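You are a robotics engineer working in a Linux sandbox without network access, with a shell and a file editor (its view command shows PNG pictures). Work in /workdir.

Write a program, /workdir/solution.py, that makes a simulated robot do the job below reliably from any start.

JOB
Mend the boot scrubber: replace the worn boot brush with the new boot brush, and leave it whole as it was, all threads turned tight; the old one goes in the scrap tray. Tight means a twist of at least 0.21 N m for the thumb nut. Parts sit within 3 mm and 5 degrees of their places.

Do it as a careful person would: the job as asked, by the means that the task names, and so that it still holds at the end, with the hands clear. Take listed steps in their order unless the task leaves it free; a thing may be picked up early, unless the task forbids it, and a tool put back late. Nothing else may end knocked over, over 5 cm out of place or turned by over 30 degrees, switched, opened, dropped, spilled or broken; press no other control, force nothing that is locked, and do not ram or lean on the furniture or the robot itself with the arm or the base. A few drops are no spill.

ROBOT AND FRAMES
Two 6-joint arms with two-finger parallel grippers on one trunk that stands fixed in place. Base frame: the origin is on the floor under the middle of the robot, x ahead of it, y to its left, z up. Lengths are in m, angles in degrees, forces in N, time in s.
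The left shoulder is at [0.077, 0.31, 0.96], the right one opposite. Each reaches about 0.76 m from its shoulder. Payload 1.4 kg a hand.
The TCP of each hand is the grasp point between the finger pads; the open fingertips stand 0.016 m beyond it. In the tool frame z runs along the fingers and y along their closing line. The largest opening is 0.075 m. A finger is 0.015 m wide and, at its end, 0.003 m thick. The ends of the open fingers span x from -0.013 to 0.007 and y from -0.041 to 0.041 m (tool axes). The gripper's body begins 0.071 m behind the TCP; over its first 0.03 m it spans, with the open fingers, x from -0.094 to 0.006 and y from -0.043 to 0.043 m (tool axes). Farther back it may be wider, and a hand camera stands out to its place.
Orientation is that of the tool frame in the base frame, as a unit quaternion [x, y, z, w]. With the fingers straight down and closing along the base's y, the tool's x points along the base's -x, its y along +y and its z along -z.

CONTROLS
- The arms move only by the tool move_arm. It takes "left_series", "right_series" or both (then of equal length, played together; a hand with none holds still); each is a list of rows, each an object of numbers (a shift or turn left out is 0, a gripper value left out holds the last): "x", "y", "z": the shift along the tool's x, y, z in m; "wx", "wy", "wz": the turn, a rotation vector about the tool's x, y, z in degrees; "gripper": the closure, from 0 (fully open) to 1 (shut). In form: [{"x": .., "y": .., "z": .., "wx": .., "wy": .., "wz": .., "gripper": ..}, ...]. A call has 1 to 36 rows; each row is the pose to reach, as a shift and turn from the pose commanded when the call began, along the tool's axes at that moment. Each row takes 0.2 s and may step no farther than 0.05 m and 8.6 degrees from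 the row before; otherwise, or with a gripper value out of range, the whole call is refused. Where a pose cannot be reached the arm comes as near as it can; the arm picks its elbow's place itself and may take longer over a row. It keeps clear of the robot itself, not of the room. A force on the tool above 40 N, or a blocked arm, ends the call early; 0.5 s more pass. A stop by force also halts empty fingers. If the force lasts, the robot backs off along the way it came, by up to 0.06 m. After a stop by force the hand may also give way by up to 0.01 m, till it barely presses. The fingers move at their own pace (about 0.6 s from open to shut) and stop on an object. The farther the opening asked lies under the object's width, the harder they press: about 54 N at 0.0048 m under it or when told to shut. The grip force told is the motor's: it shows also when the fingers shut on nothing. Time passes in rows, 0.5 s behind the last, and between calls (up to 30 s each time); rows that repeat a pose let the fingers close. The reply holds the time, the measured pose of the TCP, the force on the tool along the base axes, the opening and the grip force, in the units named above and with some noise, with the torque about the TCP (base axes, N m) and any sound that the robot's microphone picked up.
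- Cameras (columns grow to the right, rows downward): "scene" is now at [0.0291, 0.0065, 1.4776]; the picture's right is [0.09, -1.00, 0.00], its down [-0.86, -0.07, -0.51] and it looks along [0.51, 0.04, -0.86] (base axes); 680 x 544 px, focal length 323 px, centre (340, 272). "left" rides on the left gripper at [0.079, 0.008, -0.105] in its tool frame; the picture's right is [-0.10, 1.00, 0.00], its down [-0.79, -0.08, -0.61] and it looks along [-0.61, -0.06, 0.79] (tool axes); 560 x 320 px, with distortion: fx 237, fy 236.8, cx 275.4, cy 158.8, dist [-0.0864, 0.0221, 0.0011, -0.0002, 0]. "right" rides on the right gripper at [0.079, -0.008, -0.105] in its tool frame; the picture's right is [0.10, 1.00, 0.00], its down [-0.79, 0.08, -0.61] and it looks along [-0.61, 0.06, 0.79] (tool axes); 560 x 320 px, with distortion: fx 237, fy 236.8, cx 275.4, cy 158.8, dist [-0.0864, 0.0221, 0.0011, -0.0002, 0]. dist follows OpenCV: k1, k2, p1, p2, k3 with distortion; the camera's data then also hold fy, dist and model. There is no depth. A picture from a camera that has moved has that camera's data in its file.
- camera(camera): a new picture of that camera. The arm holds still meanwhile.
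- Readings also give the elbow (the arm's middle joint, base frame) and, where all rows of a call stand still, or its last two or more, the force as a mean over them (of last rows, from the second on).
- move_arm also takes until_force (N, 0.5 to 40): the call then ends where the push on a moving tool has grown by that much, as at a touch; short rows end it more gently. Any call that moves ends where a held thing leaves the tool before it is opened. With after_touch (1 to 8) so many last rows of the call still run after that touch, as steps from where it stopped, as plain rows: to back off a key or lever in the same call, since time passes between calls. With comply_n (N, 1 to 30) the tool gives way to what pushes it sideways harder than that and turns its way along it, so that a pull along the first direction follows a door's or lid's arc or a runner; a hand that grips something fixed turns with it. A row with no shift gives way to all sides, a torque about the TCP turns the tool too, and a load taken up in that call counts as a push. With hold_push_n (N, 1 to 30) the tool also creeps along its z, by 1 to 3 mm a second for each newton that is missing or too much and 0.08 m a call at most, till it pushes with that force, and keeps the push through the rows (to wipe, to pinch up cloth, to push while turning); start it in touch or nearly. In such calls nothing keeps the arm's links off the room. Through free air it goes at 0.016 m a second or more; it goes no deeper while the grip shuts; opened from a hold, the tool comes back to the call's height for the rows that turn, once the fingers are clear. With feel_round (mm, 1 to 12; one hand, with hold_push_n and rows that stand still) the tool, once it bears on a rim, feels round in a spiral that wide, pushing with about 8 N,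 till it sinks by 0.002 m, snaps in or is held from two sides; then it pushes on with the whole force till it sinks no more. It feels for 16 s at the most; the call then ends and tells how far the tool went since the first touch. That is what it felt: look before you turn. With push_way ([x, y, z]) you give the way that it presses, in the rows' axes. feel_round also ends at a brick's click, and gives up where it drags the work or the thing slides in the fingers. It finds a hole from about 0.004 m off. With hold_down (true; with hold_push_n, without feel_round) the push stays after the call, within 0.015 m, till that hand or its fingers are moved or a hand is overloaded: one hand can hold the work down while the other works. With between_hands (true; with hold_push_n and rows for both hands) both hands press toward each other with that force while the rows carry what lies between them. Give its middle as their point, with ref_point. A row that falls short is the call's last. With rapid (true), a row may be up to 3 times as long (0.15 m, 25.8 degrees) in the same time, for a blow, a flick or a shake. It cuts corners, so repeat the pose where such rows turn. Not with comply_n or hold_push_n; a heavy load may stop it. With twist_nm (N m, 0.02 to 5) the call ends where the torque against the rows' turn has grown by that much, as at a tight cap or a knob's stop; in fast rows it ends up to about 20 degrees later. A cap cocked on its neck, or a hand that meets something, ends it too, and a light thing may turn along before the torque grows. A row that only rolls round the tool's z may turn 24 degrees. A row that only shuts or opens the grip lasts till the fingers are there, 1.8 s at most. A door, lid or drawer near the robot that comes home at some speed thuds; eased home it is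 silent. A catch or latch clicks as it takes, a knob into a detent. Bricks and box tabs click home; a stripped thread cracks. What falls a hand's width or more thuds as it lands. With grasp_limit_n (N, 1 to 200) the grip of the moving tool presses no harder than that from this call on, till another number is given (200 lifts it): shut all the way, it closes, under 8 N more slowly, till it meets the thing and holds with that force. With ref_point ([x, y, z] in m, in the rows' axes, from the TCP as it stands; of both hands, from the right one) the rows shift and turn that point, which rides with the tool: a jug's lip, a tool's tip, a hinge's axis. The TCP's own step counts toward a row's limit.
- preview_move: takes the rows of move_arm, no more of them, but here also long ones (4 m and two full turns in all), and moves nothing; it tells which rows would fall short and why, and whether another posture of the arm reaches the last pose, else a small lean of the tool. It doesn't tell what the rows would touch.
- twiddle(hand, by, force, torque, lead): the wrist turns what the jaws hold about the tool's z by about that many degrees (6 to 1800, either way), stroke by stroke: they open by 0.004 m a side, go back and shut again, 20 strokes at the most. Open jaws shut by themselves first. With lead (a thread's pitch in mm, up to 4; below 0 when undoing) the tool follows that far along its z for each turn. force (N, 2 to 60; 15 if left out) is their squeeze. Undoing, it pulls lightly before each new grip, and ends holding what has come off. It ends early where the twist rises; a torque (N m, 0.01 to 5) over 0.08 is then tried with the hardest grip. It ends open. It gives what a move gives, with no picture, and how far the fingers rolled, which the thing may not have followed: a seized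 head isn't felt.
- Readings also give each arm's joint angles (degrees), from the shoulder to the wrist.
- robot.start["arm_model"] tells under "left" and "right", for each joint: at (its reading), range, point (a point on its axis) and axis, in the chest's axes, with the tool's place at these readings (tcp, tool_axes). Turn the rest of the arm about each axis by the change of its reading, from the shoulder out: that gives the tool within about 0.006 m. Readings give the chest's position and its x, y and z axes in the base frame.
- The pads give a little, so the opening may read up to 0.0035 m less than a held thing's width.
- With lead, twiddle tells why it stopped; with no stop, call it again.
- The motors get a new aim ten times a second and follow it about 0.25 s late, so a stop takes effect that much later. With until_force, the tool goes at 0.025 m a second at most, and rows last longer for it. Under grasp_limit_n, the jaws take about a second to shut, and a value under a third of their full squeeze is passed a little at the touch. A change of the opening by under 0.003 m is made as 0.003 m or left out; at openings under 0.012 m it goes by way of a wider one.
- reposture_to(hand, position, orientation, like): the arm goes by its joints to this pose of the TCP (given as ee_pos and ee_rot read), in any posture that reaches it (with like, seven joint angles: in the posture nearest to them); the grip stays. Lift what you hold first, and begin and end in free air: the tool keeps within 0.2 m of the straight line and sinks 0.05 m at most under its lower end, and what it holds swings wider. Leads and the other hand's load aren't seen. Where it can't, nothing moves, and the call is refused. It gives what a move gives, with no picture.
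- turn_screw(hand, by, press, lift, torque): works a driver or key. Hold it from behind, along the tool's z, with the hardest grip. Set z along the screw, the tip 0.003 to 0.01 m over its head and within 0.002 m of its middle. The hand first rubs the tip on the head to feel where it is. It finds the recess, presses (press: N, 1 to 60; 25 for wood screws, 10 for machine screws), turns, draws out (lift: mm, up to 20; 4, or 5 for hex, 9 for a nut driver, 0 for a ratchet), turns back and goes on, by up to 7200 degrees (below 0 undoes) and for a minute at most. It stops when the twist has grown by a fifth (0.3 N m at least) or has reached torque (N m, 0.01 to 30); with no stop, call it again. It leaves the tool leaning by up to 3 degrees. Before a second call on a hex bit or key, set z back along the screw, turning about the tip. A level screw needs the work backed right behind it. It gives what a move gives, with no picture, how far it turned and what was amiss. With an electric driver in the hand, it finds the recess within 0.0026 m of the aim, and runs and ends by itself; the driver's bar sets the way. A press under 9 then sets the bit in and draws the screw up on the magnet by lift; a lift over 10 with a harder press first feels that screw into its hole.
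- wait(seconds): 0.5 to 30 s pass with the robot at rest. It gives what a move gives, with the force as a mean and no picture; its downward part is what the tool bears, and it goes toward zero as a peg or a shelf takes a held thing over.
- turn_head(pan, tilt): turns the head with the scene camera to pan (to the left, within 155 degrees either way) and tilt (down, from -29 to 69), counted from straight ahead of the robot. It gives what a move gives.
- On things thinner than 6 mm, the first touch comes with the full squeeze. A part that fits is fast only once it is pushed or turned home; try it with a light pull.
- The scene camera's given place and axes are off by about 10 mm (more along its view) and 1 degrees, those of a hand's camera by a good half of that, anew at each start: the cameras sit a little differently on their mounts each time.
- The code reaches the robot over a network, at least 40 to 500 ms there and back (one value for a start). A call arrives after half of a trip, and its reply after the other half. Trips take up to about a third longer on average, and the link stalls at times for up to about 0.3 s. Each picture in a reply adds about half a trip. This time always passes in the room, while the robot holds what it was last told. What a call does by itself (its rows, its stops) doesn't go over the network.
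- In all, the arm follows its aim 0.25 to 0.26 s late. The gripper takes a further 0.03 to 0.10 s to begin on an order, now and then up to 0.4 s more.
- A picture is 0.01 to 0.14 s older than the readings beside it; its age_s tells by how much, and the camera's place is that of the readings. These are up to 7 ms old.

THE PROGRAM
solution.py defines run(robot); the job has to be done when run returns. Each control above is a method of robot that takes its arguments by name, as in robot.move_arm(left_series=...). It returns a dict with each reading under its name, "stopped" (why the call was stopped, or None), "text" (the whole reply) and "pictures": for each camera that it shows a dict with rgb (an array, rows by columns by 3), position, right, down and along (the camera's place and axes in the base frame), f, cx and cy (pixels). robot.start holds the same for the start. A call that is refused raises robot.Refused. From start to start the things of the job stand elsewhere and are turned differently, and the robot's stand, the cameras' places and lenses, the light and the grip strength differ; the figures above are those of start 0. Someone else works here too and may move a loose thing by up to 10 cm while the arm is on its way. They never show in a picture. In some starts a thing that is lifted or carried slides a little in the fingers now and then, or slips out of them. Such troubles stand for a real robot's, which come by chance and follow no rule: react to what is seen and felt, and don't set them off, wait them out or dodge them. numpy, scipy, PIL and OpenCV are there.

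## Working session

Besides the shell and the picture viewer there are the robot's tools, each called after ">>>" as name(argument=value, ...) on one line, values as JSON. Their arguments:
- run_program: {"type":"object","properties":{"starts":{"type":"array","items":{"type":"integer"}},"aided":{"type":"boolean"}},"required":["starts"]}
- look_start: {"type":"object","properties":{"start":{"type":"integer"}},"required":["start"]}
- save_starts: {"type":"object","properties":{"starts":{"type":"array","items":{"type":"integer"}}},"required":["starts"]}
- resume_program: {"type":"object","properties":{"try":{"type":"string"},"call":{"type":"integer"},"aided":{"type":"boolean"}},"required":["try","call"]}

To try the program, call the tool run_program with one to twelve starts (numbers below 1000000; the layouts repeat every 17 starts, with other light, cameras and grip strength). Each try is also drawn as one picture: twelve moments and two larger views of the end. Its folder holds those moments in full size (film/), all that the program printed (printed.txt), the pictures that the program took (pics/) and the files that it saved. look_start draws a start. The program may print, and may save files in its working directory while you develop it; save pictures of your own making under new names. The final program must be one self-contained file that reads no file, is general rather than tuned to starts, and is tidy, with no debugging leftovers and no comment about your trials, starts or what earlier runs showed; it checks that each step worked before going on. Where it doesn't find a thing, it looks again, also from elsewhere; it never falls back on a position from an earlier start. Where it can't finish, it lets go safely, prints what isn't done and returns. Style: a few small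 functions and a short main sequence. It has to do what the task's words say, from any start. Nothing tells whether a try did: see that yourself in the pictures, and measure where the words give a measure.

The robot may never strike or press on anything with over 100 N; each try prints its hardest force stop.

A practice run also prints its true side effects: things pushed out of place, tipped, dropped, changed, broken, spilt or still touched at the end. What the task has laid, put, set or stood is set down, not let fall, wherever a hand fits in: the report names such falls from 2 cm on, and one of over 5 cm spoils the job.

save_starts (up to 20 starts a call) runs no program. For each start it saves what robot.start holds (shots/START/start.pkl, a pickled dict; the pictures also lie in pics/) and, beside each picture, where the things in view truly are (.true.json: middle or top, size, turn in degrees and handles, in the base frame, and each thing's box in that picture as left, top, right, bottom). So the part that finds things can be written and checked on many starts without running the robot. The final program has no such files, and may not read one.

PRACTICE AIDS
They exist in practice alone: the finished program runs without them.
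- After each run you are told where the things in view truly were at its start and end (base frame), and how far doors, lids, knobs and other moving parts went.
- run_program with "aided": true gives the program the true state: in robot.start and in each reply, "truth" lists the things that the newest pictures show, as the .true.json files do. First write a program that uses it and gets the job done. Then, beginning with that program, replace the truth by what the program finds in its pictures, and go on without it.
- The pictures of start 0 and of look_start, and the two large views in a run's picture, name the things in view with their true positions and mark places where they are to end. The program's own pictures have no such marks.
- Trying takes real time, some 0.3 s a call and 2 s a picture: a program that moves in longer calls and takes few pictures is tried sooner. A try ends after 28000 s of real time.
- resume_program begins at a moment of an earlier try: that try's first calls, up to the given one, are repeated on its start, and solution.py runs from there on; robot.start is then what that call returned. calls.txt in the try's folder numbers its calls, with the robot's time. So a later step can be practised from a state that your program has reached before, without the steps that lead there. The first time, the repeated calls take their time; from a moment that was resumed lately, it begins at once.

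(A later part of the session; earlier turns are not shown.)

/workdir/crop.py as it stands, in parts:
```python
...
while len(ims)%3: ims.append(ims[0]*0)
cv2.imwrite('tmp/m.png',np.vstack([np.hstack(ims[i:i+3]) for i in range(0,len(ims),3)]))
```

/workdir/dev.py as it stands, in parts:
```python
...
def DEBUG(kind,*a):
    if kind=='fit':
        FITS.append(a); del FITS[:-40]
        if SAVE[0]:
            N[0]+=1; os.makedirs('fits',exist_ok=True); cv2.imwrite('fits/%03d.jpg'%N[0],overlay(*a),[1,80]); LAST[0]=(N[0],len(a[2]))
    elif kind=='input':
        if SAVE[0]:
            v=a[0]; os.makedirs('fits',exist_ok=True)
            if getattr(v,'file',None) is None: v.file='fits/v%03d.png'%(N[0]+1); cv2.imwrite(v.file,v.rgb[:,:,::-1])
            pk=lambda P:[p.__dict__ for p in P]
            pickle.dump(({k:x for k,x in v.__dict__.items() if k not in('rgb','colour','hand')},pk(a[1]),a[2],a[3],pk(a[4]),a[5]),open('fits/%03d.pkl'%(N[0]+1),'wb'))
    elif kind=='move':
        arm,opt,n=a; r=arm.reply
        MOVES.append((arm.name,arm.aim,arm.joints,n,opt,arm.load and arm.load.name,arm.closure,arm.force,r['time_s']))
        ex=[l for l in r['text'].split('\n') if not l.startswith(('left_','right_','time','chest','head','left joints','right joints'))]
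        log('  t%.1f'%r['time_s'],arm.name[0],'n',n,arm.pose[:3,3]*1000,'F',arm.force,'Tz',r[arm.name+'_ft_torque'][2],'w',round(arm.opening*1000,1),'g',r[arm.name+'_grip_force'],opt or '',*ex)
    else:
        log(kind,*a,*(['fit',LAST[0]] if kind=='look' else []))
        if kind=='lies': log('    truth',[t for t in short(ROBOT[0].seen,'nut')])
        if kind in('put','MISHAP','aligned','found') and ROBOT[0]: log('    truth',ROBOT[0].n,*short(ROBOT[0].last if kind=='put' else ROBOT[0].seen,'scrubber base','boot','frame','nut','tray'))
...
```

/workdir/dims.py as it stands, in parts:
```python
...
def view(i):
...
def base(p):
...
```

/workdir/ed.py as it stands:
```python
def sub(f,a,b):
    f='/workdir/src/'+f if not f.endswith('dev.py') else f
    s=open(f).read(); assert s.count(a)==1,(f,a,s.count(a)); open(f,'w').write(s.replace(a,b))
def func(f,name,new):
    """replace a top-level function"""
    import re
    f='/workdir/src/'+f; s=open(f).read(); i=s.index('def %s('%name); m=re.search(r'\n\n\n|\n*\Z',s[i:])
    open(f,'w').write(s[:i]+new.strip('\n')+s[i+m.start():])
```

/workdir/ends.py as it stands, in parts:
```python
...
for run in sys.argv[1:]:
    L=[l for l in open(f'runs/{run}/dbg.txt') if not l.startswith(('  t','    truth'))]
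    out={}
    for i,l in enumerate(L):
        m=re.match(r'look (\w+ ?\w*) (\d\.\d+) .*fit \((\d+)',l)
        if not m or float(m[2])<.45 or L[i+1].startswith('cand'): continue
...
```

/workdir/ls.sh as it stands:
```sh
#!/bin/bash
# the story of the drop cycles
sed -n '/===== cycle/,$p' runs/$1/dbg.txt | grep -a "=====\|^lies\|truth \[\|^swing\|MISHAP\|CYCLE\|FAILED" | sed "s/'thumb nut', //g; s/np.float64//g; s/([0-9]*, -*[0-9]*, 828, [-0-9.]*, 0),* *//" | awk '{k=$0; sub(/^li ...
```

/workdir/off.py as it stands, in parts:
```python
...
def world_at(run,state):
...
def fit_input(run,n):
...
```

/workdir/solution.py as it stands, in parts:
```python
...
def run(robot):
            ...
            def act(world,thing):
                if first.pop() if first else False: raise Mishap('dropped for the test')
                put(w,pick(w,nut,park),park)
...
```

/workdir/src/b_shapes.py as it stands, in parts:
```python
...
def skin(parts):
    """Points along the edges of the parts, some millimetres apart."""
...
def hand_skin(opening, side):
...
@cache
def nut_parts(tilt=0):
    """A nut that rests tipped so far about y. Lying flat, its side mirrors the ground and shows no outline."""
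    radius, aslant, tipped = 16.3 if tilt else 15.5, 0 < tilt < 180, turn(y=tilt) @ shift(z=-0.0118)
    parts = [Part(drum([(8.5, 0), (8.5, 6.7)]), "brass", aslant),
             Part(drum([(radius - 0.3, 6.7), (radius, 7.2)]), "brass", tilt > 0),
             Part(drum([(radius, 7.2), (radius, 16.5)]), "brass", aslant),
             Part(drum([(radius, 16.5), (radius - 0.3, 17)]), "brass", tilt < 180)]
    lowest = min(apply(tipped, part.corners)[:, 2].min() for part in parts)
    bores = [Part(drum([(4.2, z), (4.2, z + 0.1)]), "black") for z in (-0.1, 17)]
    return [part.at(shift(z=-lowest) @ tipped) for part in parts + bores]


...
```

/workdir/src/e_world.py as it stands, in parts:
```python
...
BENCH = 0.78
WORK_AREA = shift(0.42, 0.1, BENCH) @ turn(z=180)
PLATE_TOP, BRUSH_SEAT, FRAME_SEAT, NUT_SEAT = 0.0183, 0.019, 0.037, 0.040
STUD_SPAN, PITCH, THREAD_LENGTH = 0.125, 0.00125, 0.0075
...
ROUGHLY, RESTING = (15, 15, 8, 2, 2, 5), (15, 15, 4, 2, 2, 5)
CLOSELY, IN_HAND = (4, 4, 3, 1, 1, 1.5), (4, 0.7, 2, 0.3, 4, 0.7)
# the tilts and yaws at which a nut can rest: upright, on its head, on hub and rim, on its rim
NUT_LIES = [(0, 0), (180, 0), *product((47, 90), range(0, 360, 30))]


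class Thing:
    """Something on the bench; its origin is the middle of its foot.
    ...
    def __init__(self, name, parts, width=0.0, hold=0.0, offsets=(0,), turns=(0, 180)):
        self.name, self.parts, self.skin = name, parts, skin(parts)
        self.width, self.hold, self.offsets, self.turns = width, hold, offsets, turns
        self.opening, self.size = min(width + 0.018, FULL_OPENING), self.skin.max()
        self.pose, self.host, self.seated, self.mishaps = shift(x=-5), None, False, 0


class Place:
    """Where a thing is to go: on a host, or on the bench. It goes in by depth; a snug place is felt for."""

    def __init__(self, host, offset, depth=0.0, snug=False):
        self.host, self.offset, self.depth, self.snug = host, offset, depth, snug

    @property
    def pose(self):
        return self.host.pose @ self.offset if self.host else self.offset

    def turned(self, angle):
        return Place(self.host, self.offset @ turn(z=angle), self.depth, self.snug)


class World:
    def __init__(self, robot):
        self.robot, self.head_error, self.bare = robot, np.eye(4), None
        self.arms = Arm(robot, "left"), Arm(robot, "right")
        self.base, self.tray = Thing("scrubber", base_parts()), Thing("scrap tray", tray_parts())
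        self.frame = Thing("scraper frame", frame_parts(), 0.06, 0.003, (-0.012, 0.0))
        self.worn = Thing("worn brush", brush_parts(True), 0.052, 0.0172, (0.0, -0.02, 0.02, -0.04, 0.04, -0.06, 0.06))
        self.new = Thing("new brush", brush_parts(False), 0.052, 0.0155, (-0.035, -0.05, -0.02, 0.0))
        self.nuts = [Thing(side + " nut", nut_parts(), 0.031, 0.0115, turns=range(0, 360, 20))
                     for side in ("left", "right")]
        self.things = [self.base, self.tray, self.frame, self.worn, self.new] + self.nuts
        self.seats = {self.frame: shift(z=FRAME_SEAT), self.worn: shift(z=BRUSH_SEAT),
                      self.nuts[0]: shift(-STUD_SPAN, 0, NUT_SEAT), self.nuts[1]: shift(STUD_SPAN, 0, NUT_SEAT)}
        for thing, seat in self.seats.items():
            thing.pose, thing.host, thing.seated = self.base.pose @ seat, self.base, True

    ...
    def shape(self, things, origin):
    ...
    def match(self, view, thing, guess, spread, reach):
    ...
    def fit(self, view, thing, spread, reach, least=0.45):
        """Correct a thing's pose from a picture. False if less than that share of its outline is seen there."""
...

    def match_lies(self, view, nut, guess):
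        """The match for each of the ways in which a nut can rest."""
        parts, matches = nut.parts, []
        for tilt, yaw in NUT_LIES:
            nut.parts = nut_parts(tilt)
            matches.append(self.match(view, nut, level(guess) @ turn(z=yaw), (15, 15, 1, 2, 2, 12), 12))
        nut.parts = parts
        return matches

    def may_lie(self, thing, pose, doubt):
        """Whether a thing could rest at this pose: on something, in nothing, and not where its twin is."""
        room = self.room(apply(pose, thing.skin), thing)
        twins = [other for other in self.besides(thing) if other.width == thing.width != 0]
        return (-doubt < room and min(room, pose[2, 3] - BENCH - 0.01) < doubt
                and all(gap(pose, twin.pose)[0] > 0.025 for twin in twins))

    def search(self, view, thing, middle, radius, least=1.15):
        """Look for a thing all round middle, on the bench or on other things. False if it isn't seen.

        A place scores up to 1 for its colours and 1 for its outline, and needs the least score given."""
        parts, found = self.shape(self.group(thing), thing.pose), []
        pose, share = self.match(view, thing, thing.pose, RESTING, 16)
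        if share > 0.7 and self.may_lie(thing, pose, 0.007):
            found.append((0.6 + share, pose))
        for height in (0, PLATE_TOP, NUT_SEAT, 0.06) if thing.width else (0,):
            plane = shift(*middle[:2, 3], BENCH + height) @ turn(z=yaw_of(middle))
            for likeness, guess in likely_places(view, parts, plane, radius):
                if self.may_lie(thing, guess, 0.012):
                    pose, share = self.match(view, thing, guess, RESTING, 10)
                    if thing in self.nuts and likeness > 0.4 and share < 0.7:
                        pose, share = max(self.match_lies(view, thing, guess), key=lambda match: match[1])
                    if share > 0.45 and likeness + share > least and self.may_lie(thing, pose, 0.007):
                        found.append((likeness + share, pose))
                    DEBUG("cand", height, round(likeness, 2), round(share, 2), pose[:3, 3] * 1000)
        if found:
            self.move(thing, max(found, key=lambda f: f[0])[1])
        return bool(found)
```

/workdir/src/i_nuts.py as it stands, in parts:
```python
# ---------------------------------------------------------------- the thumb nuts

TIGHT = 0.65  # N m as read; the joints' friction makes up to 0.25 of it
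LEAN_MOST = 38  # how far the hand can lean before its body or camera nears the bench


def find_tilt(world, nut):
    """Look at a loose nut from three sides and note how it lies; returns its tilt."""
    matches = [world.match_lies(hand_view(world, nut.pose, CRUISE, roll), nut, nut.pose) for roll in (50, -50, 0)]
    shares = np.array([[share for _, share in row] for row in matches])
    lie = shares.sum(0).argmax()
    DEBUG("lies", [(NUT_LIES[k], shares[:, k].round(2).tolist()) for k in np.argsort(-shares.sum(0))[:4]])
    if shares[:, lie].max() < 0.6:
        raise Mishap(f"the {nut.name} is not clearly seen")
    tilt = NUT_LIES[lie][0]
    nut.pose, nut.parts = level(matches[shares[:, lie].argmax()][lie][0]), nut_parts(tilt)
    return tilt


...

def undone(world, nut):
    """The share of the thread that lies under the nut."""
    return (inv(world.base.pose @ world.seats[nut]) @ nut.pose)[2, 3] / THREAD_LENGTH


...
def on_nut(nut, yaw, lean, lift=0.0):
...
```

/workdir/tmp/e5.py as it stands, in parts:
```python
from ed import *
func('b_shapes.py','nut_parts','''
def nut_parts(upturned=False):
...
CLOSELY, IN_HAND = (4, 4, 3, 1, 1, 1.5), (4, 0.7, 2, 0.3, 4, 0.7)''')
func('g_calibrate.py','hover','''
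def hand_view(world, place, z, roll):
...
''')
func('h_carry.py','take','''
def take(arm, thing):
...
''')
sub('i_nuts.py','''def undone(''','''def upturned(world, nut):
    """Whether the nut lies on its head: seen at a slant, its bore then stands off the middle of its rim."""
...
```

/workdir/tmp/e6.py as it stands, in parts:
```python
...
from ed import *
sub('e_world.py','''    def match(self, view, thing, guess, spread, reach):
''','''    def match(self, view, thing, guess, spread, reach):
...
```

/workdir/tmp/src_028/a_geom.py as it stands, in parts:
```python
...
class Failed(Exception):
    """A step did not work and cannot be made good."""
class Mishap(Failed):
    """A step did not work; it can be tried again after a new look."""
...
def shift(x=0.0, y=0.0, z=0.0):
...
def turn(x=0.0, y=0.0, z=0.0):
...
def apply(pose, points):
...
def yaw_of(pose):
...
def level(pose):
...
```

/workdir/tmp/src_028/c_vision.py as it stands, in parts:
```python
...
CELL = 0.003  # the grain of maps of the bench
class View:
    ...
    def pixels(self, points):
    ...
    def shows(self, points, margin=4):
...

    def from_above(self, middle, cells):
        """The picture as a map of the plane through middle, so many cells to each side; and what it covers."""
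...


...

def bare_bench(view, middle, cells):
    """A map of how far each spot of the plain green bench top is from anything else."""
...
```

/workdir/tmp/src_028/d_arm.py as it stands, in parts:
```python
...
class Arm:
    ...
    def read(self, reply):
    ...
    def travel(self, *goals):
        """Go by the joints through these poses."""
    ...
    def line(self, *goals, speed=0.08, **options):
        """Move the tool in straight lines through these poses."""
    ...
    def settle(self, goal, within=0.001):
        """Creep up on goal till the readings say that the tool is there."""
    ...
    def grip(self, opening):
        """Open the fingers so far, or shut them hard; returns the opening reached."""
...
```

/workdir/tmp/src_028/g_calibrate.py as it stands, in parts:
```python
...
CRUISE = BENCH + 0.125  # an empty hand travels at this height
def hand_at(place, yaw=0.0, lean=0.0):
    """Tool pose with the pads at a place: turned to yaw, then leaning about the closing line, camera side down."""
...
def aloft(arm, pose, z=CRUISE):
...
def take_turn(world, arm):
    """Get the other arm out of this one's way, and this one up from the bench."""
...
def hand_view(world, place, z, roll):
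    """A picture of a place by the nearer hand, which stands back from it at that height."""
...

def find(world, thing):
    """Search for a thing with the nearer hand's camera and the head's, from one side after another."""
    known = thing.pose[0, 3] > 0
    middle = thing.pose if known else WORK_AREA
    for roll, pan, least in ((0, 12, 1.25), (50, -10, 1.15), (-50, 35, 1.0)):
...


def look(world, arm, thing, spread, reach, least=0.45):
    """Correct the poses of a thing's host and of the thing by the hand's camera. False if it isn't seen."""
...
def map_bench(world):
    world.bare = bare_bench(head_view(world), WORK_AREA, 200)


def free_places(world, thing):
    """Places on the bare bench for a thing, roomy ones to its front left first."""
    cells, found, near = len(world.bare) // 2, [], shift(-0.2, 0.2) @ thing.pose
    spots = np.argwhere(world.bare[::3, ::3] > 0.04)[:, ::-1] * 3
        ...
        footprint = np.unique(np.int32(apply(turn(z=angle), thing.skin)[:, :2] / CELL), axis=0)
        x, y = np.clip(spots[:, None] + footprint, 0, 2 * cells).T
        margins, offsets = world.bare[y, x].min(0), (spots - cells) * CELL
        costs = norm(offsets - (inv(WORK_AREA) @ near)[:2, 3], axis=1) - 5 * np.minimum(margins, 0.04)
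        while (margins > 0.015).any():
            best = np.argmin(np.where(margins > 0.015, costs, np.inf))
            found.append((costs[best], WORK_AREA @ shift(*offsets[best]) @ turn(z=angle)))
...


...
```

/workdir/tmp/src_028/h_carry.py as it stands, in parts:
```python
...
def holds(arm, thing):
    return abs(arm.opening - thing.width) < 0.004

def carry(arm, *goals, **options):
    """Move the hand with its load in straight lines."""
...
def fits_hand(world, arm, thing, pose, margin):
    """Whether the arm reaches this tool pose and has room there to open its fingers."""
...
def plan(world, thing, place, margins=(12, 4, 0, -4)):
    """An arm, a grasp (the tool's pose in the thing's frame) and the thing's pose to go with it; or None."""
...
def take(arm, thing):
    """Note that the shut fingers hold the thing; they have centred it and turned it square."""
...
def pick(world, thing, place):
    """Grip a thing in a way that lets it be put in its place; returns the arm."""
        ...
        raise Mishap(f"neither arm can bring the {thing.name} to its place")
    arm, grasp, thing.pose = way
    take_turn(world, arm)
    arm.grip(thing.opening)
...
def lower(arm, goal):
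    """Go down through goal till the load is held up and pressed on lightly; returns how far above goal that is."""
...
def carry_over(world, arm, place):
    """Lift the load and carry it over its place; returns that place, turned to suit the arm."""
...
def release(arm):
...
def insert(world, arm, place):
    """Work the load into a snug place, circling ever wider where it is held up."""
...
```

```bash
cd /workdir && cat > tmp/nv.py <<'E'
import sys,glob,pickle,cv2,numpy as np,re
sys.path.insert(0,'.')
from off import *
T={'0':(294,-131,792),'2':(288,228,795),'4':(441,-44,811),'13':(376,109,795),'15':(516,265,811),'8':(477,159,811)}
rows=[]
for s,p in T.items():
    run='029_start'+s; L=open(f'runs/{run}/dbg.txt').read().split('\n')
    i=max(k for k,l in enumerate(L) if 'dropped for' in l)
    n0=[int(re.search(r'fit \((\d+)',l)[1]) for l in L[i:] if l.startswith('look')][0]
    vs=[int(f[-8:-4].strip('v/')) for f in glob.glob(f'runs/{run}/fits/v*.png')]; vs=sorted(n for n in vs if n>=n0)
    row=[]
    for n in vs:
        try: v,*_=fit_input(run,n)
        except Exception as e: continue
        q=apply(inv(v.pose),np.array(p)/1000)
        if not v.shows(q,15) or v.rgb.shape[0]>400: continue
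        cx,cy=v.pixels(q).astype(int); im=cv2.copyMakeBorder(v.rgb[:,:,::-1],50,50,50,50,0)
        c=cv2.resize(im[cy:cy+100,cx:cx+100],None,fx=2.3,fy=2.3,interpolation=cv2.INTER_CUBIC); cv2.putText(c,f'{s}/{n}',(4,16),0,.5,(0,255,255)); row.append(c)
        if len(row)==6: break
    rows.append(np.hstack(row+[np.zeros((230,230,3),np.uint8)]*(6-len(row))))
cv2.imwrite('tmp/m.png',np.vstack(rows))
E
python tmp/nv.py
```

```text
(no output)
```

View /workdir/tmp/m.png

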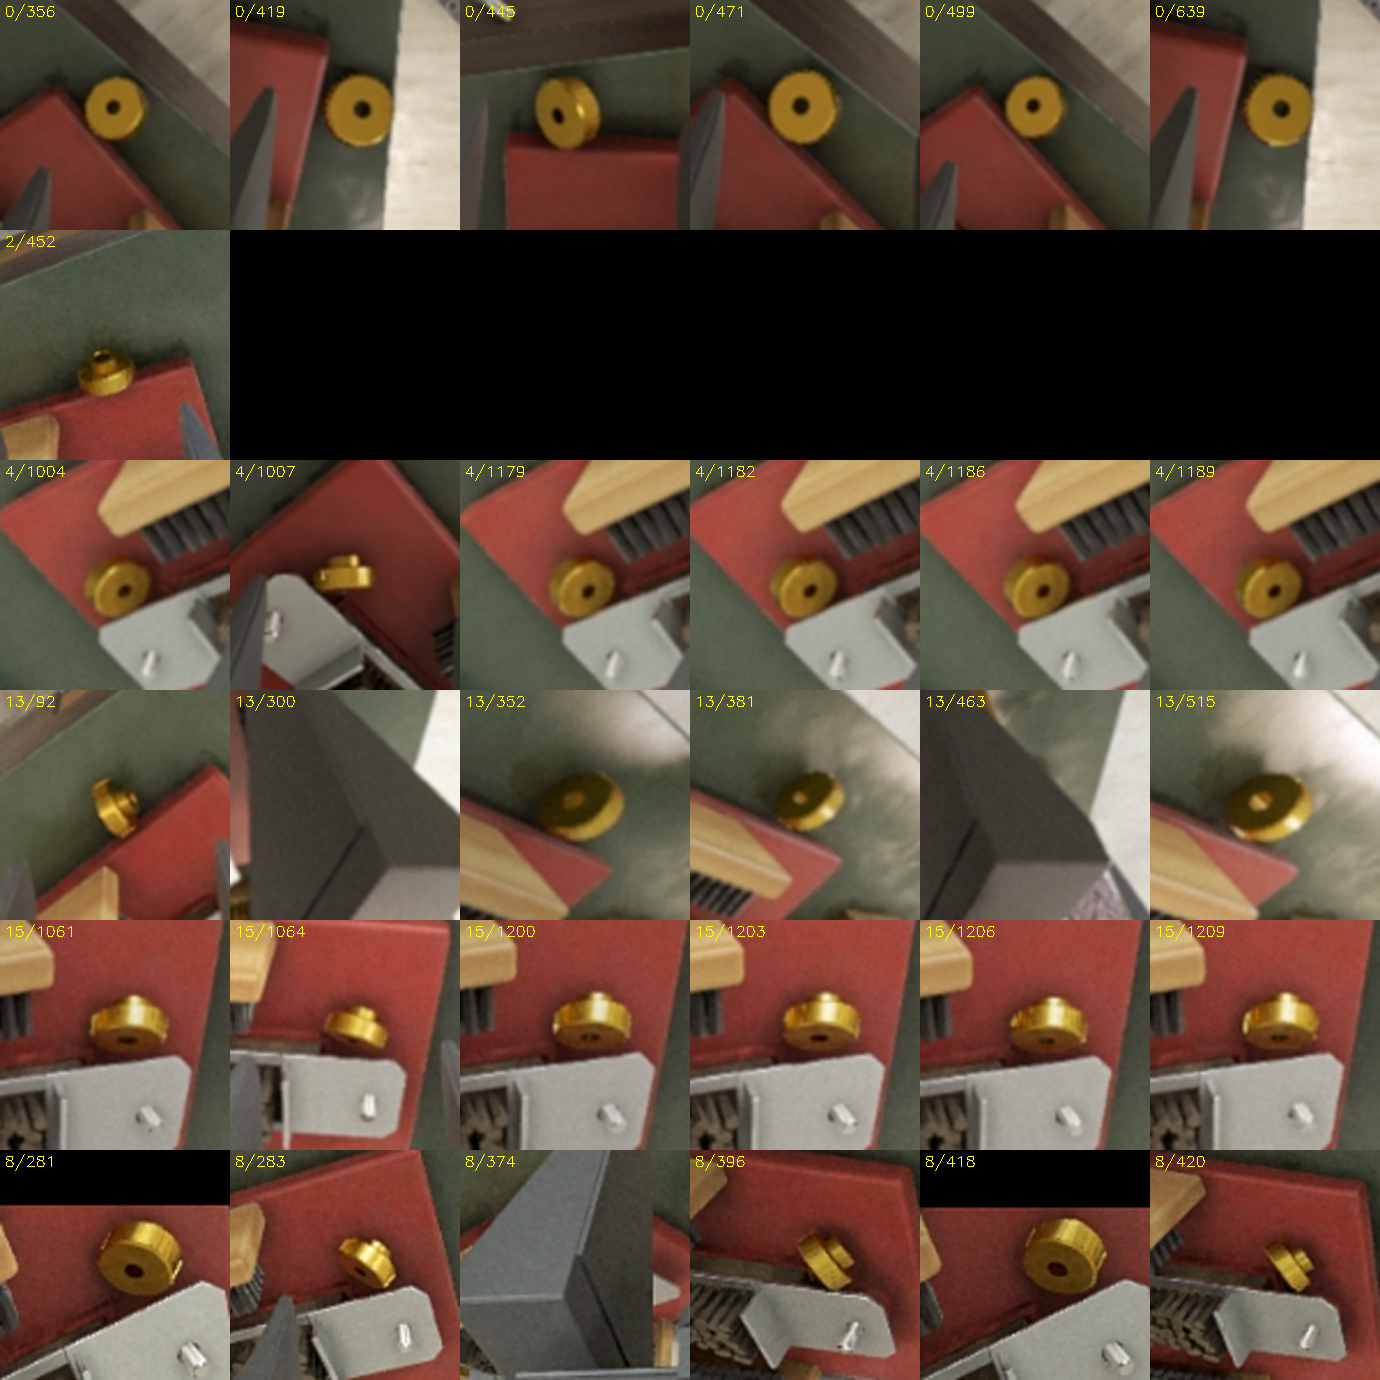

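```bash
cd /workdir && python - <<'E'
from ed import *
sub('c_vision.py','''def bare_bench(''','''def brass_map(view, middle, cells):
    """A map of how much each spot looks like a nut: a small patch of deep yellow."""
    seen, covered = view.from_above(middle, cells)
    red, green, blue = cv2.split(seen @ inv(OPPONENT).T + 5)
    yellow = np.float32(covered & (blue < 0.5 * green) & (0.55 * red < green) & (green < red))
    return cv2.GaussianBlur(yellow, (0, 0), 3) - cv2.GaussianBlur(yellow, (0, 0), 9)


def bare_bench(''')
sub('e_world.py','''                    if thing in self.nuts and likeness > 0.4 and share < 0.7:
                        pose, share = max(self.match_lies(view, thing, guess), key=lambda match: match[1])
''','')
s=open('src/e_world.py').read(); i=s.index('    def match_lies'); j=s.index('    def may_lie'); open('src/e_world.py','w').write(s[:i]+s[j:])
sub('e_world.py','''# the tilts and yaws at which a nut can rest: upright, on its head, on hub and rim, on its rim
NUT_LIES = [(0, 0), (180, 0), *product((47, 90), range(0, 360, 30))]
''','')
sub('i_nuts.py','def find_tilt(','''def nut_spots(world, nut, views, middle):
    """Poses near middle at which a nut can lie and most of the views show one, the clearest first."""
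    found = []
    for height in (0, PLATE_TOP, NUT_SEAT, NUT_SEAT + THREAD_LENGTH):
        plane = shift(*middle[:2, 3], BENCH + height)
        maps = np.sort([brass_map(view, plane @ shift(z=0.014), 70) for view in views], axis=0)
        score = 0.7 * maps[-2] + 0.3 * maps.mean(0)
        for cell in np.argwhere((score == cv2.dilate(score, np.ones((9, 9)))) & (score > 0.12)):
            pose = plane @ shift(*(cell[::-1] - 70) * CELL)
            if world.may_lie(nut, pose, 0.008):
                found.append((score[tuple(cell)], pose))
    DEBUG("spots", *[(round(float(s), 2), (p[:3, 3] * 1000).round().tolist()) for s, p in sorted(found, key=lambda f: -f[0])[:5]])
    return [pose for _, pose in sorted(found, key=lambda f: -f[0])]


def find_tilt(''')
E
cat > tmp/nb.py <<'E'
import sys,glob,re
sys.path.insert(0,'.')
from off import *
import off
def views_of(run,ns):
    out=[]
    for n in ns:
        v=fit_input(run,n)[0]; out.append(v)
    return out
for s in (0,2,4,8,13,15):
    run=f'029_start{s}'; L=open(f'runs/{run}/dbg.txt').read().split('\n')
    vs=sorted(int(f.split('/v')[-1][:-4]) for f in glob.glob(f'runs/{run}/fits/v*.png'))
    w=world_at(run,1); nut=[n for n in w.nuts if not n.seated][0]; last=0; k=0
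    for i,l in enumerate(L):
        m=re.search(r'fit \((\d+)',l)
        if m: last=int(m[1])
        if l.startswith('lies') and 'truth' in L[i+1]:
            tr=[t for t in eval(L[i+1].split('truth')[1]) if t[3]<820]
            ns=[n for n in vs if n<=last][-3:]
            if not tr: continue
            p=np.array(tr[0][1:4])/1000; nut.pose=shift(*p); nut.host=None; V=views_of(run,ns); k+=1
            if k>6: break
            print(s,tr[0][1:],[int(v.shows(apply(inv(v.pose),p))) for v in V],end=' '); nut_spots(w,nut,V,nut.pose)
E
python tmp/nb.py | cut -c1-210
```

```text
0 (290, -120, 788, -109.0, 0) [1, 1, 1] spots (0.65, [287.0, -123.0, 780.0]) (0.19, [431.0, 63.0, 828.0])
0 (346, -134, 807, -88.0, 0) [1, 1, 1] spots (0.63, [343.0, -137.0, 798.0])
0 (294, -131, 792, -112.0, 47) [1, 1, 1] spots (0.65, [291.0, -137.0, 780.0]) (0.21, [432.0, 61.0, 828.0])
0 (294, -131, 792, -112.0, 47) [1, 1, 1] spots (0.65, [288.0, -137.0, 780.0]) (0.15, [432.0, 58.0, 828.0])
0 (294, -131, 792, -112.0, 47) [1, 1, 1] spots (0.65, [291.0, -137.0, 780.0]) (0.35, [435.0, 64.0, 828.0])
0 (294, -131, 792, -112.0, 47) [1, 1, 1] spots (0.65, [291.0, -137.0, 780.0]) (0.22, [444.0, 70.0, 820.0]) (0.17, [432.0, 58.0, 828.0])
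2 (279, 250, 788, -90.0, 0) [1, 1, 1] spots (0.66, [288.0, 238.0, 780.0]) (0.28, [417.0, 361.0, 780.0]) (0.15, [378.0, 355.0, 828.0]) (0.15, [387.0, 355.0, 820.0])
2 (345, 229, 807, -121.0, 0) [1, 1, 1] spots (0.62, [357.0, 214.0, 798.0]) (0.24, [387.0, 352.0, 820.0]) (0.21, [381.0, 349.0, 828.0])
2 (288, 228, 795, -98.0, 90) [0, 0, 0] spots
4 (374, 5, 788, 40.0, 180) [1, 1, 1] spots (0.62, [371.0, 2.0, 780.0])
4 (373, 8, 789, 18.0, 176) [1, 1, 1] spots (0.64, [373.0, 5.0, 780.0])
4 (407, 445, 788, -44.0, 0) [1, 1, 1] spots (0.63, [407.0, 442.0, 780.0]) (0.13, [518.0, 340.0, 780.0])
4 (353, 366, 788, -43.0, 0) [1, 1, 1] spots (0.63, [353.0, 363.0, 780.0]) (0.35, [539.0, 180.0, 798.0]) (0.34, [494.0, 195.0, 828.0]) (0.32, [524.0, 342.0, 780.0])
4 (428, -32, 807, -66.0, 0) [1, 1, 1] spots (0.62, [431.0, -32.0, 798.0])
4 (344, -34, 788, -73.0, 0) [1, 1, 1] spots (0.64, [344.0, -34.0, 780.0])
8 (406, 172, 788, -110.0, 0) [1, 1, 1] spots (0.65, [403.0, 181.0, 780.0]) (0.44, [520.0, 310.0, 780.0]) (0.22, [397.0, 343.0, 820.0]) (0.22, [475.0, 337.0, 780.0]) (0.22, [424.0, 382.0, 780.0])
8 (477, 159, 811, -130.0, 47) [0, 1, 1] spots (0.49, [417.0, 369.0, 820.0]) (0.44, [414.0, 360.0, 828.0]) (0.41, [441.0, 369.0, 780.0]) (0.34, [474.0, 177.0, 798.0])
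8 (477, 159, 811, -130.0, 47) [1, 1, 1] spots (0.52, [477.0, 174.0, 798.0]) (0.3, [495.0, -42.0, 828.0]) (0.3, [477.0, 315.0, 820.0]) (0.29, [474.0, 312.0, 828.0]) (0.26, [447.0, 369.0, 780.0])
8 (477, 159, 811, -130.0, 47) [1, 1, 1] spots (0.5, [477.0, 168.0, 798.0]) (0.36, [471.0, 150.0, 820.0]) (0.29, [486.0, 345.0, 780.0])
8 (477, 159, 811, -130.0, 47) [1, 1, 1] spots (0.43, [483.0, 171.0, 798.0]) (0.34, [516.0, 336.0, 780.0]) (0.34, [486.0, 192.0, 798.0]) (0.33, [471.0, 147.0, 820.0]) (0.27, [492.0, 231.0, 780.0])
8 (477, 159, 811, -130.0, 47) [1, 1, 1] spots (0.4, [480.0, 168.0, 798.0]) (0.39, [486.0, 189.0, 798.0]) (0.36, [507.0, 318.0, 780.0]) (0.34, [471.0, 147.0, 820.0]) (0.32, [498.0, 276.0, 798.0])
13 (376, 109, 795, 177.0, 90) [1, 0, 1] spots (0.49, [544.0, -101.0, 798.0])
13 (376, 109, 795, 177.0, 90) [1, 0, 1] spots (0.5, [547.0, -101.0, 798.0])
13 (376, 109, 795, 177.0, 90) [1, 0, 1] spots (0.5, [547.0, -101.0, 798.0])
13 (376, 109, 795, 177.0, 90) [1, 0, 1] spots (0.5, [544.0, -101.0, 798.0])
13 (376, 109, 795, 177.0, 90) [1, 0, 1] spots
13 (376, 109, 795, 177.0, 90) [1, 1, 1] spots (0.55, [376.0, 106.0, 780.0]) (0.32, [463.0, 265.0, 780.0]) (0.23, [421.0, 235.0, 820.0])
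15 (443, 289, 788, -58.0, 0) [1, 1, 1] spots (0.65, [434.0, 292.0, 780.0]) (0.5, [485.0, 394.0, 780.0]) (0.37, [539.0, 388.0, 780.0]) (0.24, [452.0, 385.0, 820.0]) (0.22, [443.0, 388.0, 828.0])
15 (510, 275, 807, -57.0, 0) [1, 1, 1] spots (0.62, [504.0, 281.0, 798.0]) (0.47, [573.0, 377.0, 780.0]) (0.47, [456.0, 392.0, 820.0]) (0.46, [468.0, 404.0, 780.0]) (0.42, [456.0, 389.0, 828.0])
15 (449, 293, 788, -64.0, 0) [1, 1, 1] spots (0.64, [440.0, 296.0, 780.0]) (0.46, [491.0, 392.0, 780.0]) (0.39, [527.0, 386.0, 780.0]) (0.33, [563.0, 380.0, 780.0]) (0.27, [452.0, 386.0, 820.0])
15 (513, 277, 807, -33.0, 0) [1, 1, 1] spots (0.62, [507.0, 283.0, 798.0]) (0.51, [468.0, 397.0, 780.0]) (0.48, [576.0, 376.0, 780.0]) (0.45, [456.0, 391.0, 820.0]) (0.4, [450.0, 391.0, 828.0])
15 (445, 287, 788, -24.0, 0) [1, 1, 1] spots (0.65, [436.0, 293.0, 780.0]) (0.49, [487.0, 392.0, 780.0]) (0.37, [535.0, 383.0, 780.0]) (0.28, [451.0, 386.0, 820.0]) (0.26, [448.0, 386.0, 828.0])
```

```bash
cd /workdir && python - <<'E'
from ed import *
s=open('src/i_nuts.py').read()
j=s.index('def undone')
open('src/i_nuts.py','w').write('''# ---------------------------------------------------------------- the thumb nuts

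TIGHT = 0.65  # N m as read; the joints' friction makes up to 0.25 of it


'''+s[j:])
open('src/j_fallen.py','w').write('''# ---------------------------------------------------------------- a nut that has fallen

SIDES = (50, -50, 0)  # the hand's rolls for looking at one spot from three sides
# the tilts and yaws at which a nut can rest: upright, on its head, on hub and rim, on its rim
LIES = [(0, 0), (180, 0), *product((47, 90), range(0, 360, 30))]


def nut_spots(world, nut, middle):
    """Poses near middle at which the nut can lie and most pictures show one, the clearest first."""
    views, found = [hand_view(world, middle, CRUISE + 0.05, roll) for roll in SIDES], []
    for view in views:
        view.black_out(world.shape([other for other in (world.new, *world.nuts) if other is not nut], view.pose))
    for height in (0, PLATE_TOP, NUT_SEAT, NUT_SEAT + THREAD_LENGTH):
        plane = shift(*middle[:2, 3], BENCH + height)
        maps = np.array([brass_map(view, plane @ shift(z=0.014), 70) for view in views])
        score = 0.7 * np.median(maps, 0) + 0.3 * maps.mean(0)
        for cell in np.argwhere((score == cv2.dilate(score, np.ones((9, 9)))) & (score > 0.3)):
            found.append((score[tuple(cell)], plane @ shift(*(cell[::-1] - 70) * CELL)))
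    DEBUG("spots", *[(round(float(s), 2), (p[:3, 3] * 1000).round().tolist()) for s, p in sorted(found, key=lambda f: -f[0]) if world.may_lie(nut, p, 0.008)][:4])
    return [pose for _, pose in sorted(found, key=lambda f: -f[0]) if world.may_lie(nut, pose, 0.008)]


def examine(world, nut, spot):
    """Look closely at a spot and note how the nut lies there. False if it doesn't."""
    views, fits = [hand_view(world, spot, CRUISE, roll) for roll in SIDES], []
    for tilt, yaw in LIES:
        nut.tip(tilt)
        poses, shares = zip(*[world.match(view, nut, spot @ turn(z=yaw), (15, 15, 1, 2, 2, 12), 12) for view in views])
        fits.append((np.mean(shares), tilt, level(poses[np.argmax(shares)])))
    share, tilt, pose = max(fits, key=lambda fit: fit[0])
    DEBUG("lies", [(round(float(f[0]), 2), f[1], round(yaw_of(f[2]))) for f in sorted(fits, key=lambda f: -f[0])[:5]], pose[:3, 3] * 1000)
    if share > 0.5:
        nut.tip(tilt)
        nut.pose = pose
    return share > 0.5


def find_nut(world, nut):
    """Search where the nut was lost, and then along the front of the scrubber."""
    for middle in [nut.pose] + [world.base.pose @ shift(x, -0.1) for x in (-0.15, 0.15, -0.35, 0.35)]:
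        if any(examine(world, nut, spot) for spot in nut_spots(world, nut, middle)[:2]):
            return
    raise Failed(f"the {nut.name} is nowhere to be seen")


def plan_swing(world, nut, pose, tilt):
    """An arm, a yaw and two leans between which the hand, over bare bench, turns a nut toward upright; or None."""
    arms = sorted(world.arms, key=lambda arm: -arm.side * pose[1, 3])
    lean, angles = (38, range(0, 180, 30)) if tilt == 180 else (24, [0])
    for arm, angle, way in product(arms, angles, (1, -1)):
        yaw, leans = yaw_of(pose) + angle + 90 - 90 * way, (-way * lean, way * lean)
        hands = [hand_at(pose @ shift(z=nut.hold), yaw, lean) for lean in leans]
        points = np.vstack([apply(hand, hand_skin(nut.opening, arm.side)) for hand in hands])
        if is_bare(world, points[points[:, 2] < BENCH + 0.05]) and all(fits_hand(world, arm, nut, hand, 4) for hand in hands):
            return arm, yaw, *leans
    return None


def swing(world, nut, arm, yaw, first, last):
    """Grip the nut with the hand at one lean, and set it down again at another."""
    take_turn(world, arm)
    arm.grip(nut.opening)
    arm.travel(aloft(arm, on_nut(nut, yaw, 0)))
    for lean in (0, first):
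        arm.line(on_nut(nut, yaw, lean, 0.04))
        if not look(world, arm, nut, RESTING, 16, 0.3):
            raise Mishap(f"the {nut.name} is not where it was")
    arm.settle(on_nut(nut, yaw, first, 0.018), 0.0015)
    arm.line(on_nut(nut, yaw, first), speed=0.03, touching=True)
    arm.grip(0)
    take(arm, nut)
    carry(arm, on_nut(nut, yaw, first, 0.018), on_nut(nut, yaw, last, 0.018))
    lower(arm, on_nut(nut, yaw, last))
    release(arm)


def fetch(world, nut):
    """Take the nut, as it lies, to a part of the bench where the hand can swing."""
    for place in free_places(world, nut):
        if plan_swing(world, nut, place.pose, 180) and plan(world, nut, place):
            arm = pick(world, nut, place)
            goal = carry_over(world, arm, place).pose @ arm.grasp
            arm.settle(shift(z=0.016) @ goal, 0.002)
            lower(arm, goal)
            release(arm)
            nut.pose = place.pose
            return
    raise Mishap(f"there is no room to right the {nut.name}")


def set_upright(world, nut):
    """Find a loose nut and right it, swing by swing."""
    for _ in range(8):
        find_nut(world, nut)
        if nut.tilt == 0:
            return
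        way = plan_swing(world, nut, nut.pose, nut.tilt)
        DEBUG("swing", nut.tilt, way and (way[0].name, way[1:]))
        if way:
            swing(world, nut, *way)
        else:
            fetch(world, nut)
    raise Mishap(f"the {nut.name} does not stand upright")


''')
sub('c_vision.py','''    def from_above(self''','''    def black_out(self, parts):
        """Blank what these parts, given in the camera's frame, cover."""
        for part in parts:
            if part.corners[:, 2].min() > 0.03:
                cv2.fillConvexPoly(self.colour, cv2.convexHull(np.int32(self.pixels(part.corners))), 0)

    def from_above(self''')
sub('e_world.py','''        self.opening, self.size = min(width + 0.018, FULL_OPENING), self.skin.max()
''','''        self.opening, self.leeway, self.size = min(width + 0.018, FULL_OPENING), 0.004, self.skin.max()
''')
sub('e_world.py','''class Place:''','''class Nut(Thing):
    def __init__(self, name):
        super().__init__(name, nut_parts(0), 0.031, 0.0115, turns=range(0, 360, 20))
        self.tilt = 0

    def tip(self, tilt):
        """Note the tilt at which it rests. Aslant, the fingers may meet it at any of its widths."""
        self.tilt, self.parts, self.leeway = tilt, nut_parts(tilt), 0.02 if tilt % 180 else 0.004


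class Place:''')
sub('e_world.py','''        self.nuts = [Thing(side + " nut", nut_parts(), 0.031, 0.0115, turns=range(0, 360, 20))
                     for side in ("left", "right")]
''','''        self.nuts = [Nut("left nut"), Nut("right nut")]
''')
sub('b_shapes.py','def nut_parts(tilt=0):','def nut_parts(tilt):')
sub('g_calibrate.py','''def free_places(''','''def is_bare(world, points):
    x, y = np.clip(np.int32(apply(inv(WORK_AREA), points)[:, :2] / CELL) + MAP_CELLS, 0, 2 * MAP_CELLS).T
    return world.bare[y, x].all()


def free_places(''')
sub('g_calibrate.py','WORK_AREA, 200)','WORK_AREA, MAP_CELLS)')
sub('g_calibrate.py','cells, found, near = len(world.bare) // 2, [], shift','found, near = [], shift')
sub('g_calibrate.py','footprint, 0, 2 * cells).T','footprint, 0, 2 * MAP_CELLS).T')
sub('g_calibrate.py','(spots - cells) * CELL','(spots - MAP_CELLS) * CELL')
sub('e_world.py','WORK_AREA = shift(0.42, 0.1, BENCH) @ turn(z=180)','WORK_AREA, MAP_CELLS = shift(0.42, 0.1, BENCH) @ turn(z=180), 200')
sub('h_carry.py','return abs(arm.opening - thing.width) < 0.004','return abs(arm.opening - thing.width) < thing.leeway')
sub('h_carry.py','''    arm, grasp, thing.pose = way
''','''    arm, grasp, turned = way
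    thing.parts, thing.pose = world.shape([thing], turned), turned
''')
sub('h_carry.py','''                    find(world, thing)
                    if thing in world.nuts:
                        set_upright(world, thing)
''','''                    (set_upright if thing in world.nuts else find)(world, thing)
''')
s=open('dev.py').read()
s=s.replace("if kind=='lies':","if kind in('lies','spots'):")
open('dev.py','w').write(s)
E
sed -i 's/\^lies\\|/^lies\\|^spots\\|/' ls.sh; tail -5 src/i_nuts.py; python - <<'E'
import sys; sys.path.insert(0,'/workdir')
from off import *
import time
for s,p,tilt,yaw in ((0,(291,-137,780),47,240),(2,(297,216,780),90,180),(4,(443,-44,798),47,0),(8,(477,168,798),47,0),(13,(376,106,780),90,90),(15,(510,271,798),47,0)):
    w=world_at(f'029_start{s}',1); nut=[n for n in w.nuts if not n.seated][0]; nut.host=None
    nut.pose=shift(*np.array(p)/1000)@turn(z=yaw); nut.tip(tilt); t=time.time()
    print(s,plan_swing(w,nut,nut.pose,tilt))
    for k,place in enumerate(free_places(w,nut)):
        ws=plan_swing(w,nut,place.pose,180)
        if ws and plan(w,nut,place):
            print('  ',k,place.pose[:3,3].round(3),ws[0].name,ws[1:],round(time.time()-t,1),[int(bool(plan_swing(w,nut,place.pose@turn(z=a),47))) for a in range(0,360,30)]); break
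E
```

```text
            rise(arm)
            return undone(world, nut) < 0.25
    return False


0 None
plan right nut left 15 0 42.505809521512475 -13.443249241007663
   24 [0.336 0.34  0.78 ] left (np.float64(74.99999999999997), 38, -38) 0.8 [0, 0, 1, 0, 0, 0, 0, 0, 1, 0, 0, 0]
2 None
plan left nut left 10 0 19.7915735817254 -16.545883261577274
   13 [0.318 0.457 0.78 ] left (np.float64(74.99999999999997), 38, -38) 0.4 [1, 1, 1, 0, 0, 0, 1, 1, 1, 0, 0, 0]
4 None
plan right nut left 20 0 42.3102965184205 -16.135515041757515
   40 [0.39  0.394 0.78 ] left (np.float64(450.0), 38, -38) 0.9 [0, 1, 1, 1, 0, 0, 0, 1, 1, 1, 0, 0]
8 None
plan left nut left 5 0 17.700470530028326 -12.821731699330002
   60 [0.444 0.547 0.78 ] left (np.float64(300.0), -38, 38) 0.8 [0, 0, 0, 0, 1, 0, 0, 0, 0, 0, 1, 0]
13 None
plan left nut left 15 0 62.18106181861515 -7.4302147602921025
   24 [0.381 0.466 0.78 ] left (np.float64(450.0), 38, -38) 0.6 [1, 1, 1, 1, 1, 1, 1, 1, 1, 1, 1, 1]
15 None
```

```bash
cd /workdir && python - <<'E'
import sys; sys.path.insert(0,'/workdir')
from off import *
ims=[]
for s in (0,2,4,8,13,15):
    w=world_at(f'029_start{s}',1); im=cv2.applyColorMap(np.uint8(np.clip(w.bare/0.06,0,1)*255),cv2.COLORMAP_JET); im[w.bare==0]=0
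    for t in w.things:
        for x,y in np.int32(apply(inv(WORK_AREA)@t.pose,t.skin)[:,:2]/CELL)+200: im[y%401,x%401]=255
    im=np.ascontiguousarray(im.transpose(1,0,2)[90:290]); cv2.putText(im,str(s),(4,16),0,.5,(0,255,255)); ims.append(cv2.resize(im,None,fx=1.6,fy=1.6))
cv2.imwrite('tmp/m.png',np.vstack([np.hstack(ims[i:i+2]) for i in (0,2,4)]))
E
```

```text
(no output)
```

View /workdir/tmp/m.png

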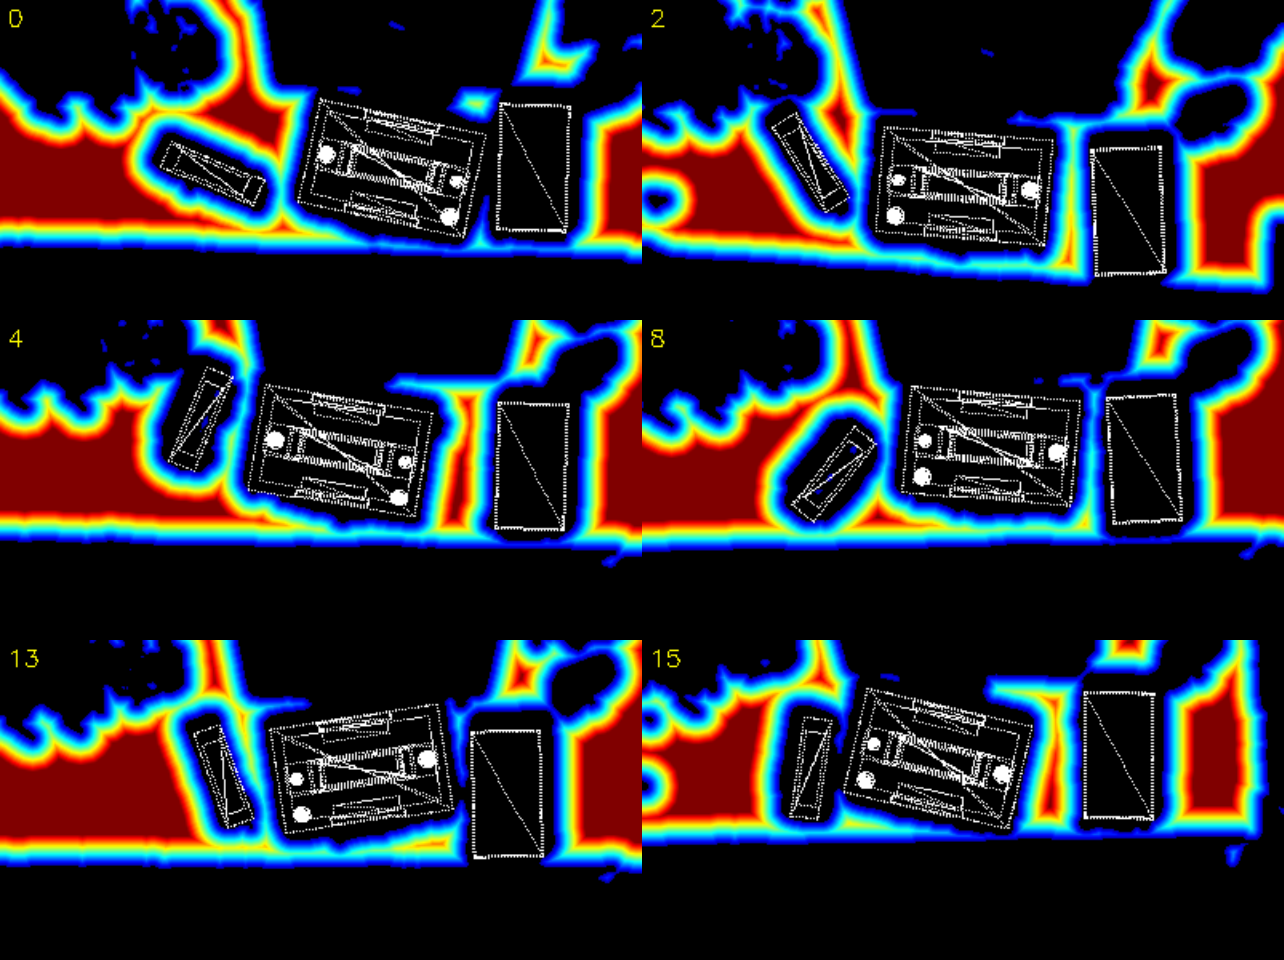

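```bash
cd /workdir && python - <<'E'
from ed import *
func('g_calibrate.py','is_bare','''
def is_clear(world, points):
    """Whether all points are over bare bench, or out over its front edge."""
    x, y = np.clip(np.int32(apply(inv(WORK_AREA), points)[:, :2] / CELL) + MAP_CELLS, 0, 2 * MAP_CELLS).T
    return np.all((world.bare[y, x] > 0) | (x > np.percentile(np.nonzero(world.bare)[1], 90)))
''')
sub('j_fallen.py','is_bare(','is_clear(')
E
cat > tmp/pf.py <<'E'
import sys; sys.path.insert(0,'/workdir')
from off import *
import time,io,contextlib
for s,p,tilt,yaw in ((0,(291,-137,780),47,240),(2,(297,216,780),90,180),(4,(443,-44,798),47,0),(8,(477,168,798),47,0),(13,(376,106,780),90,90),(15,(510,271,798),47,0)):
    w=world_at(f'029_start{s}',1); nut=[n for n in w.nuts if not n.seated][0]; nut.host=None
    nut.pose=shift(*np.array(p)/1000)@turn(z=yaw); nut.tip(tilt); t=time.time()
    print(s,plan_swing(w,nut,nut.pose,tilt)); n=0
    for k,place in enumerate(free_places(w,nut)):
        ws=plan_swing(w,nut,place.pose,180)
        if ws:
            ok=plan(w,nut,place); n+=1
            print('  ',k,bool(ok),place.pose[:3,3].round(3),ws[0].name,ws[1:],round(time.time()-t,1),[int(bool(plan_swing(w,nut,place.pose@turn(z=a),47))) for a in range(0,180,30)])
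            if ok or n>2: break
E
python tmp/pf.py
```

```text
0 None
plan right nut left 15 0 42.505809521512475 -13.443249241007663
   24 True [0.336 0.34  0.78 ] left (np.float64(74.99999999999997), 38, -38) 1.2 [0, 0, 1, 1, 0, 0]
2 None
plan left nut left 10 0 19.7915735817254 -12.671916183041475
   0 True [0.309 0.403 0.78 ] left (np.float64(59.99999999999997), 38, -38) 0.3 [0, 1, 1, 1, 0, 0]
4 None
plan right nut left 20 0 42.3102965184205 12.122433087978408
   1 True [0.372 0.205 0.78 ] left (np.float64(74.99999999999997), 38, -38) 0.5 [0, 0, 1, 0, 0, 0]
8 None
plan left nut left 5 0 17.700470530028326 -17.69443217408073
   24 True [0.381 0.547 0.78 ] left (np.float64(330.0), -38, 38) 1.2 [0, 0, 0, 1, 1, 1]
13 None
plan left nut left 15 0 62.18106181861515 13.092367987407698
   0 True [0.381 0.34  0.78 ] left (np.float64(420.0), 38, -38) 0.4 [0, 1, 1, 1, 0, 0]
15 None
plan left nut left 5 0 -16.40171193793077 -15.997057322315527
   12 True [0.426 0.565 0.78 ] left (np.float64(300.0), -38, 38) 0.9 [0, 0, 0, 0, 1, 0]
```

```bash
cd /workdir && python - <<'E'
from ed import *
sub('g_calibrate.py','''def free_places(world, thing):
    """Places on the bare bench for a thing, roomy ones to its front left first."""''','''def free_places(world, thing, least=0.015):
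    """Places for a thing with at least so much bare bench around it, roomy ones to its front left first."""''')
sub('g_calibrate.py','''        while (margins > 0.015).any():
            best = np.argmin(np.where(margins > 0.015, costs, np.inf))''','''        while (margins > least).any():
            best = np.argmin(np.where(margins > least, costs, np.inf))''')
sub('j_fallen.py','for place in free_places(world, nut):','for place in (place for least in (0.075, 0.05, 0.025) for place in free_places(world, nut, least)):')
E
sed -i 's/enumerate(free_places(w,nut))/enumerate(place for least in (0.075, 0.05, 0.025) for place in free_places(w, nut, least))/' tmp/pf.py; python tmp/pf.py | grep -v ^plan
```

```text
0 None
   12 True [0.381 0.538 0.78 ] left (np.float64(300.0), -38, 38) 1.5 [0, 0, 0, 1, 1, 1]
2 None
   12 True [0.354 0.547 0.78 ] left (np.float64(330.0), -38, 38) 1.0 [1, 0, 0, 0, 1, 1]
4 None
   16 True [0.426 0.52  0.78 ] left (np.float64(300.0), -38, 38) 1.8 [0, 0, 0, 1, 1, 1]
8 None
   12 True [0.48 0.52 0.78] left (np.float64(300.0), -38, 38) 1.2 [0, 0, 0, 0, 1, 0]
13 None
   12 True [0.426 0.457 0.78 ] left (np.float64(300.0), -38, 38) 1.1 [0, 0, 0, 1, 1, 1]
15 None
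   84 True [0.435 0.574 0.78 ] left (np.float64(300.0), -38, 38) 5.9 [0, 0, 0, 0, 1, 0]
```

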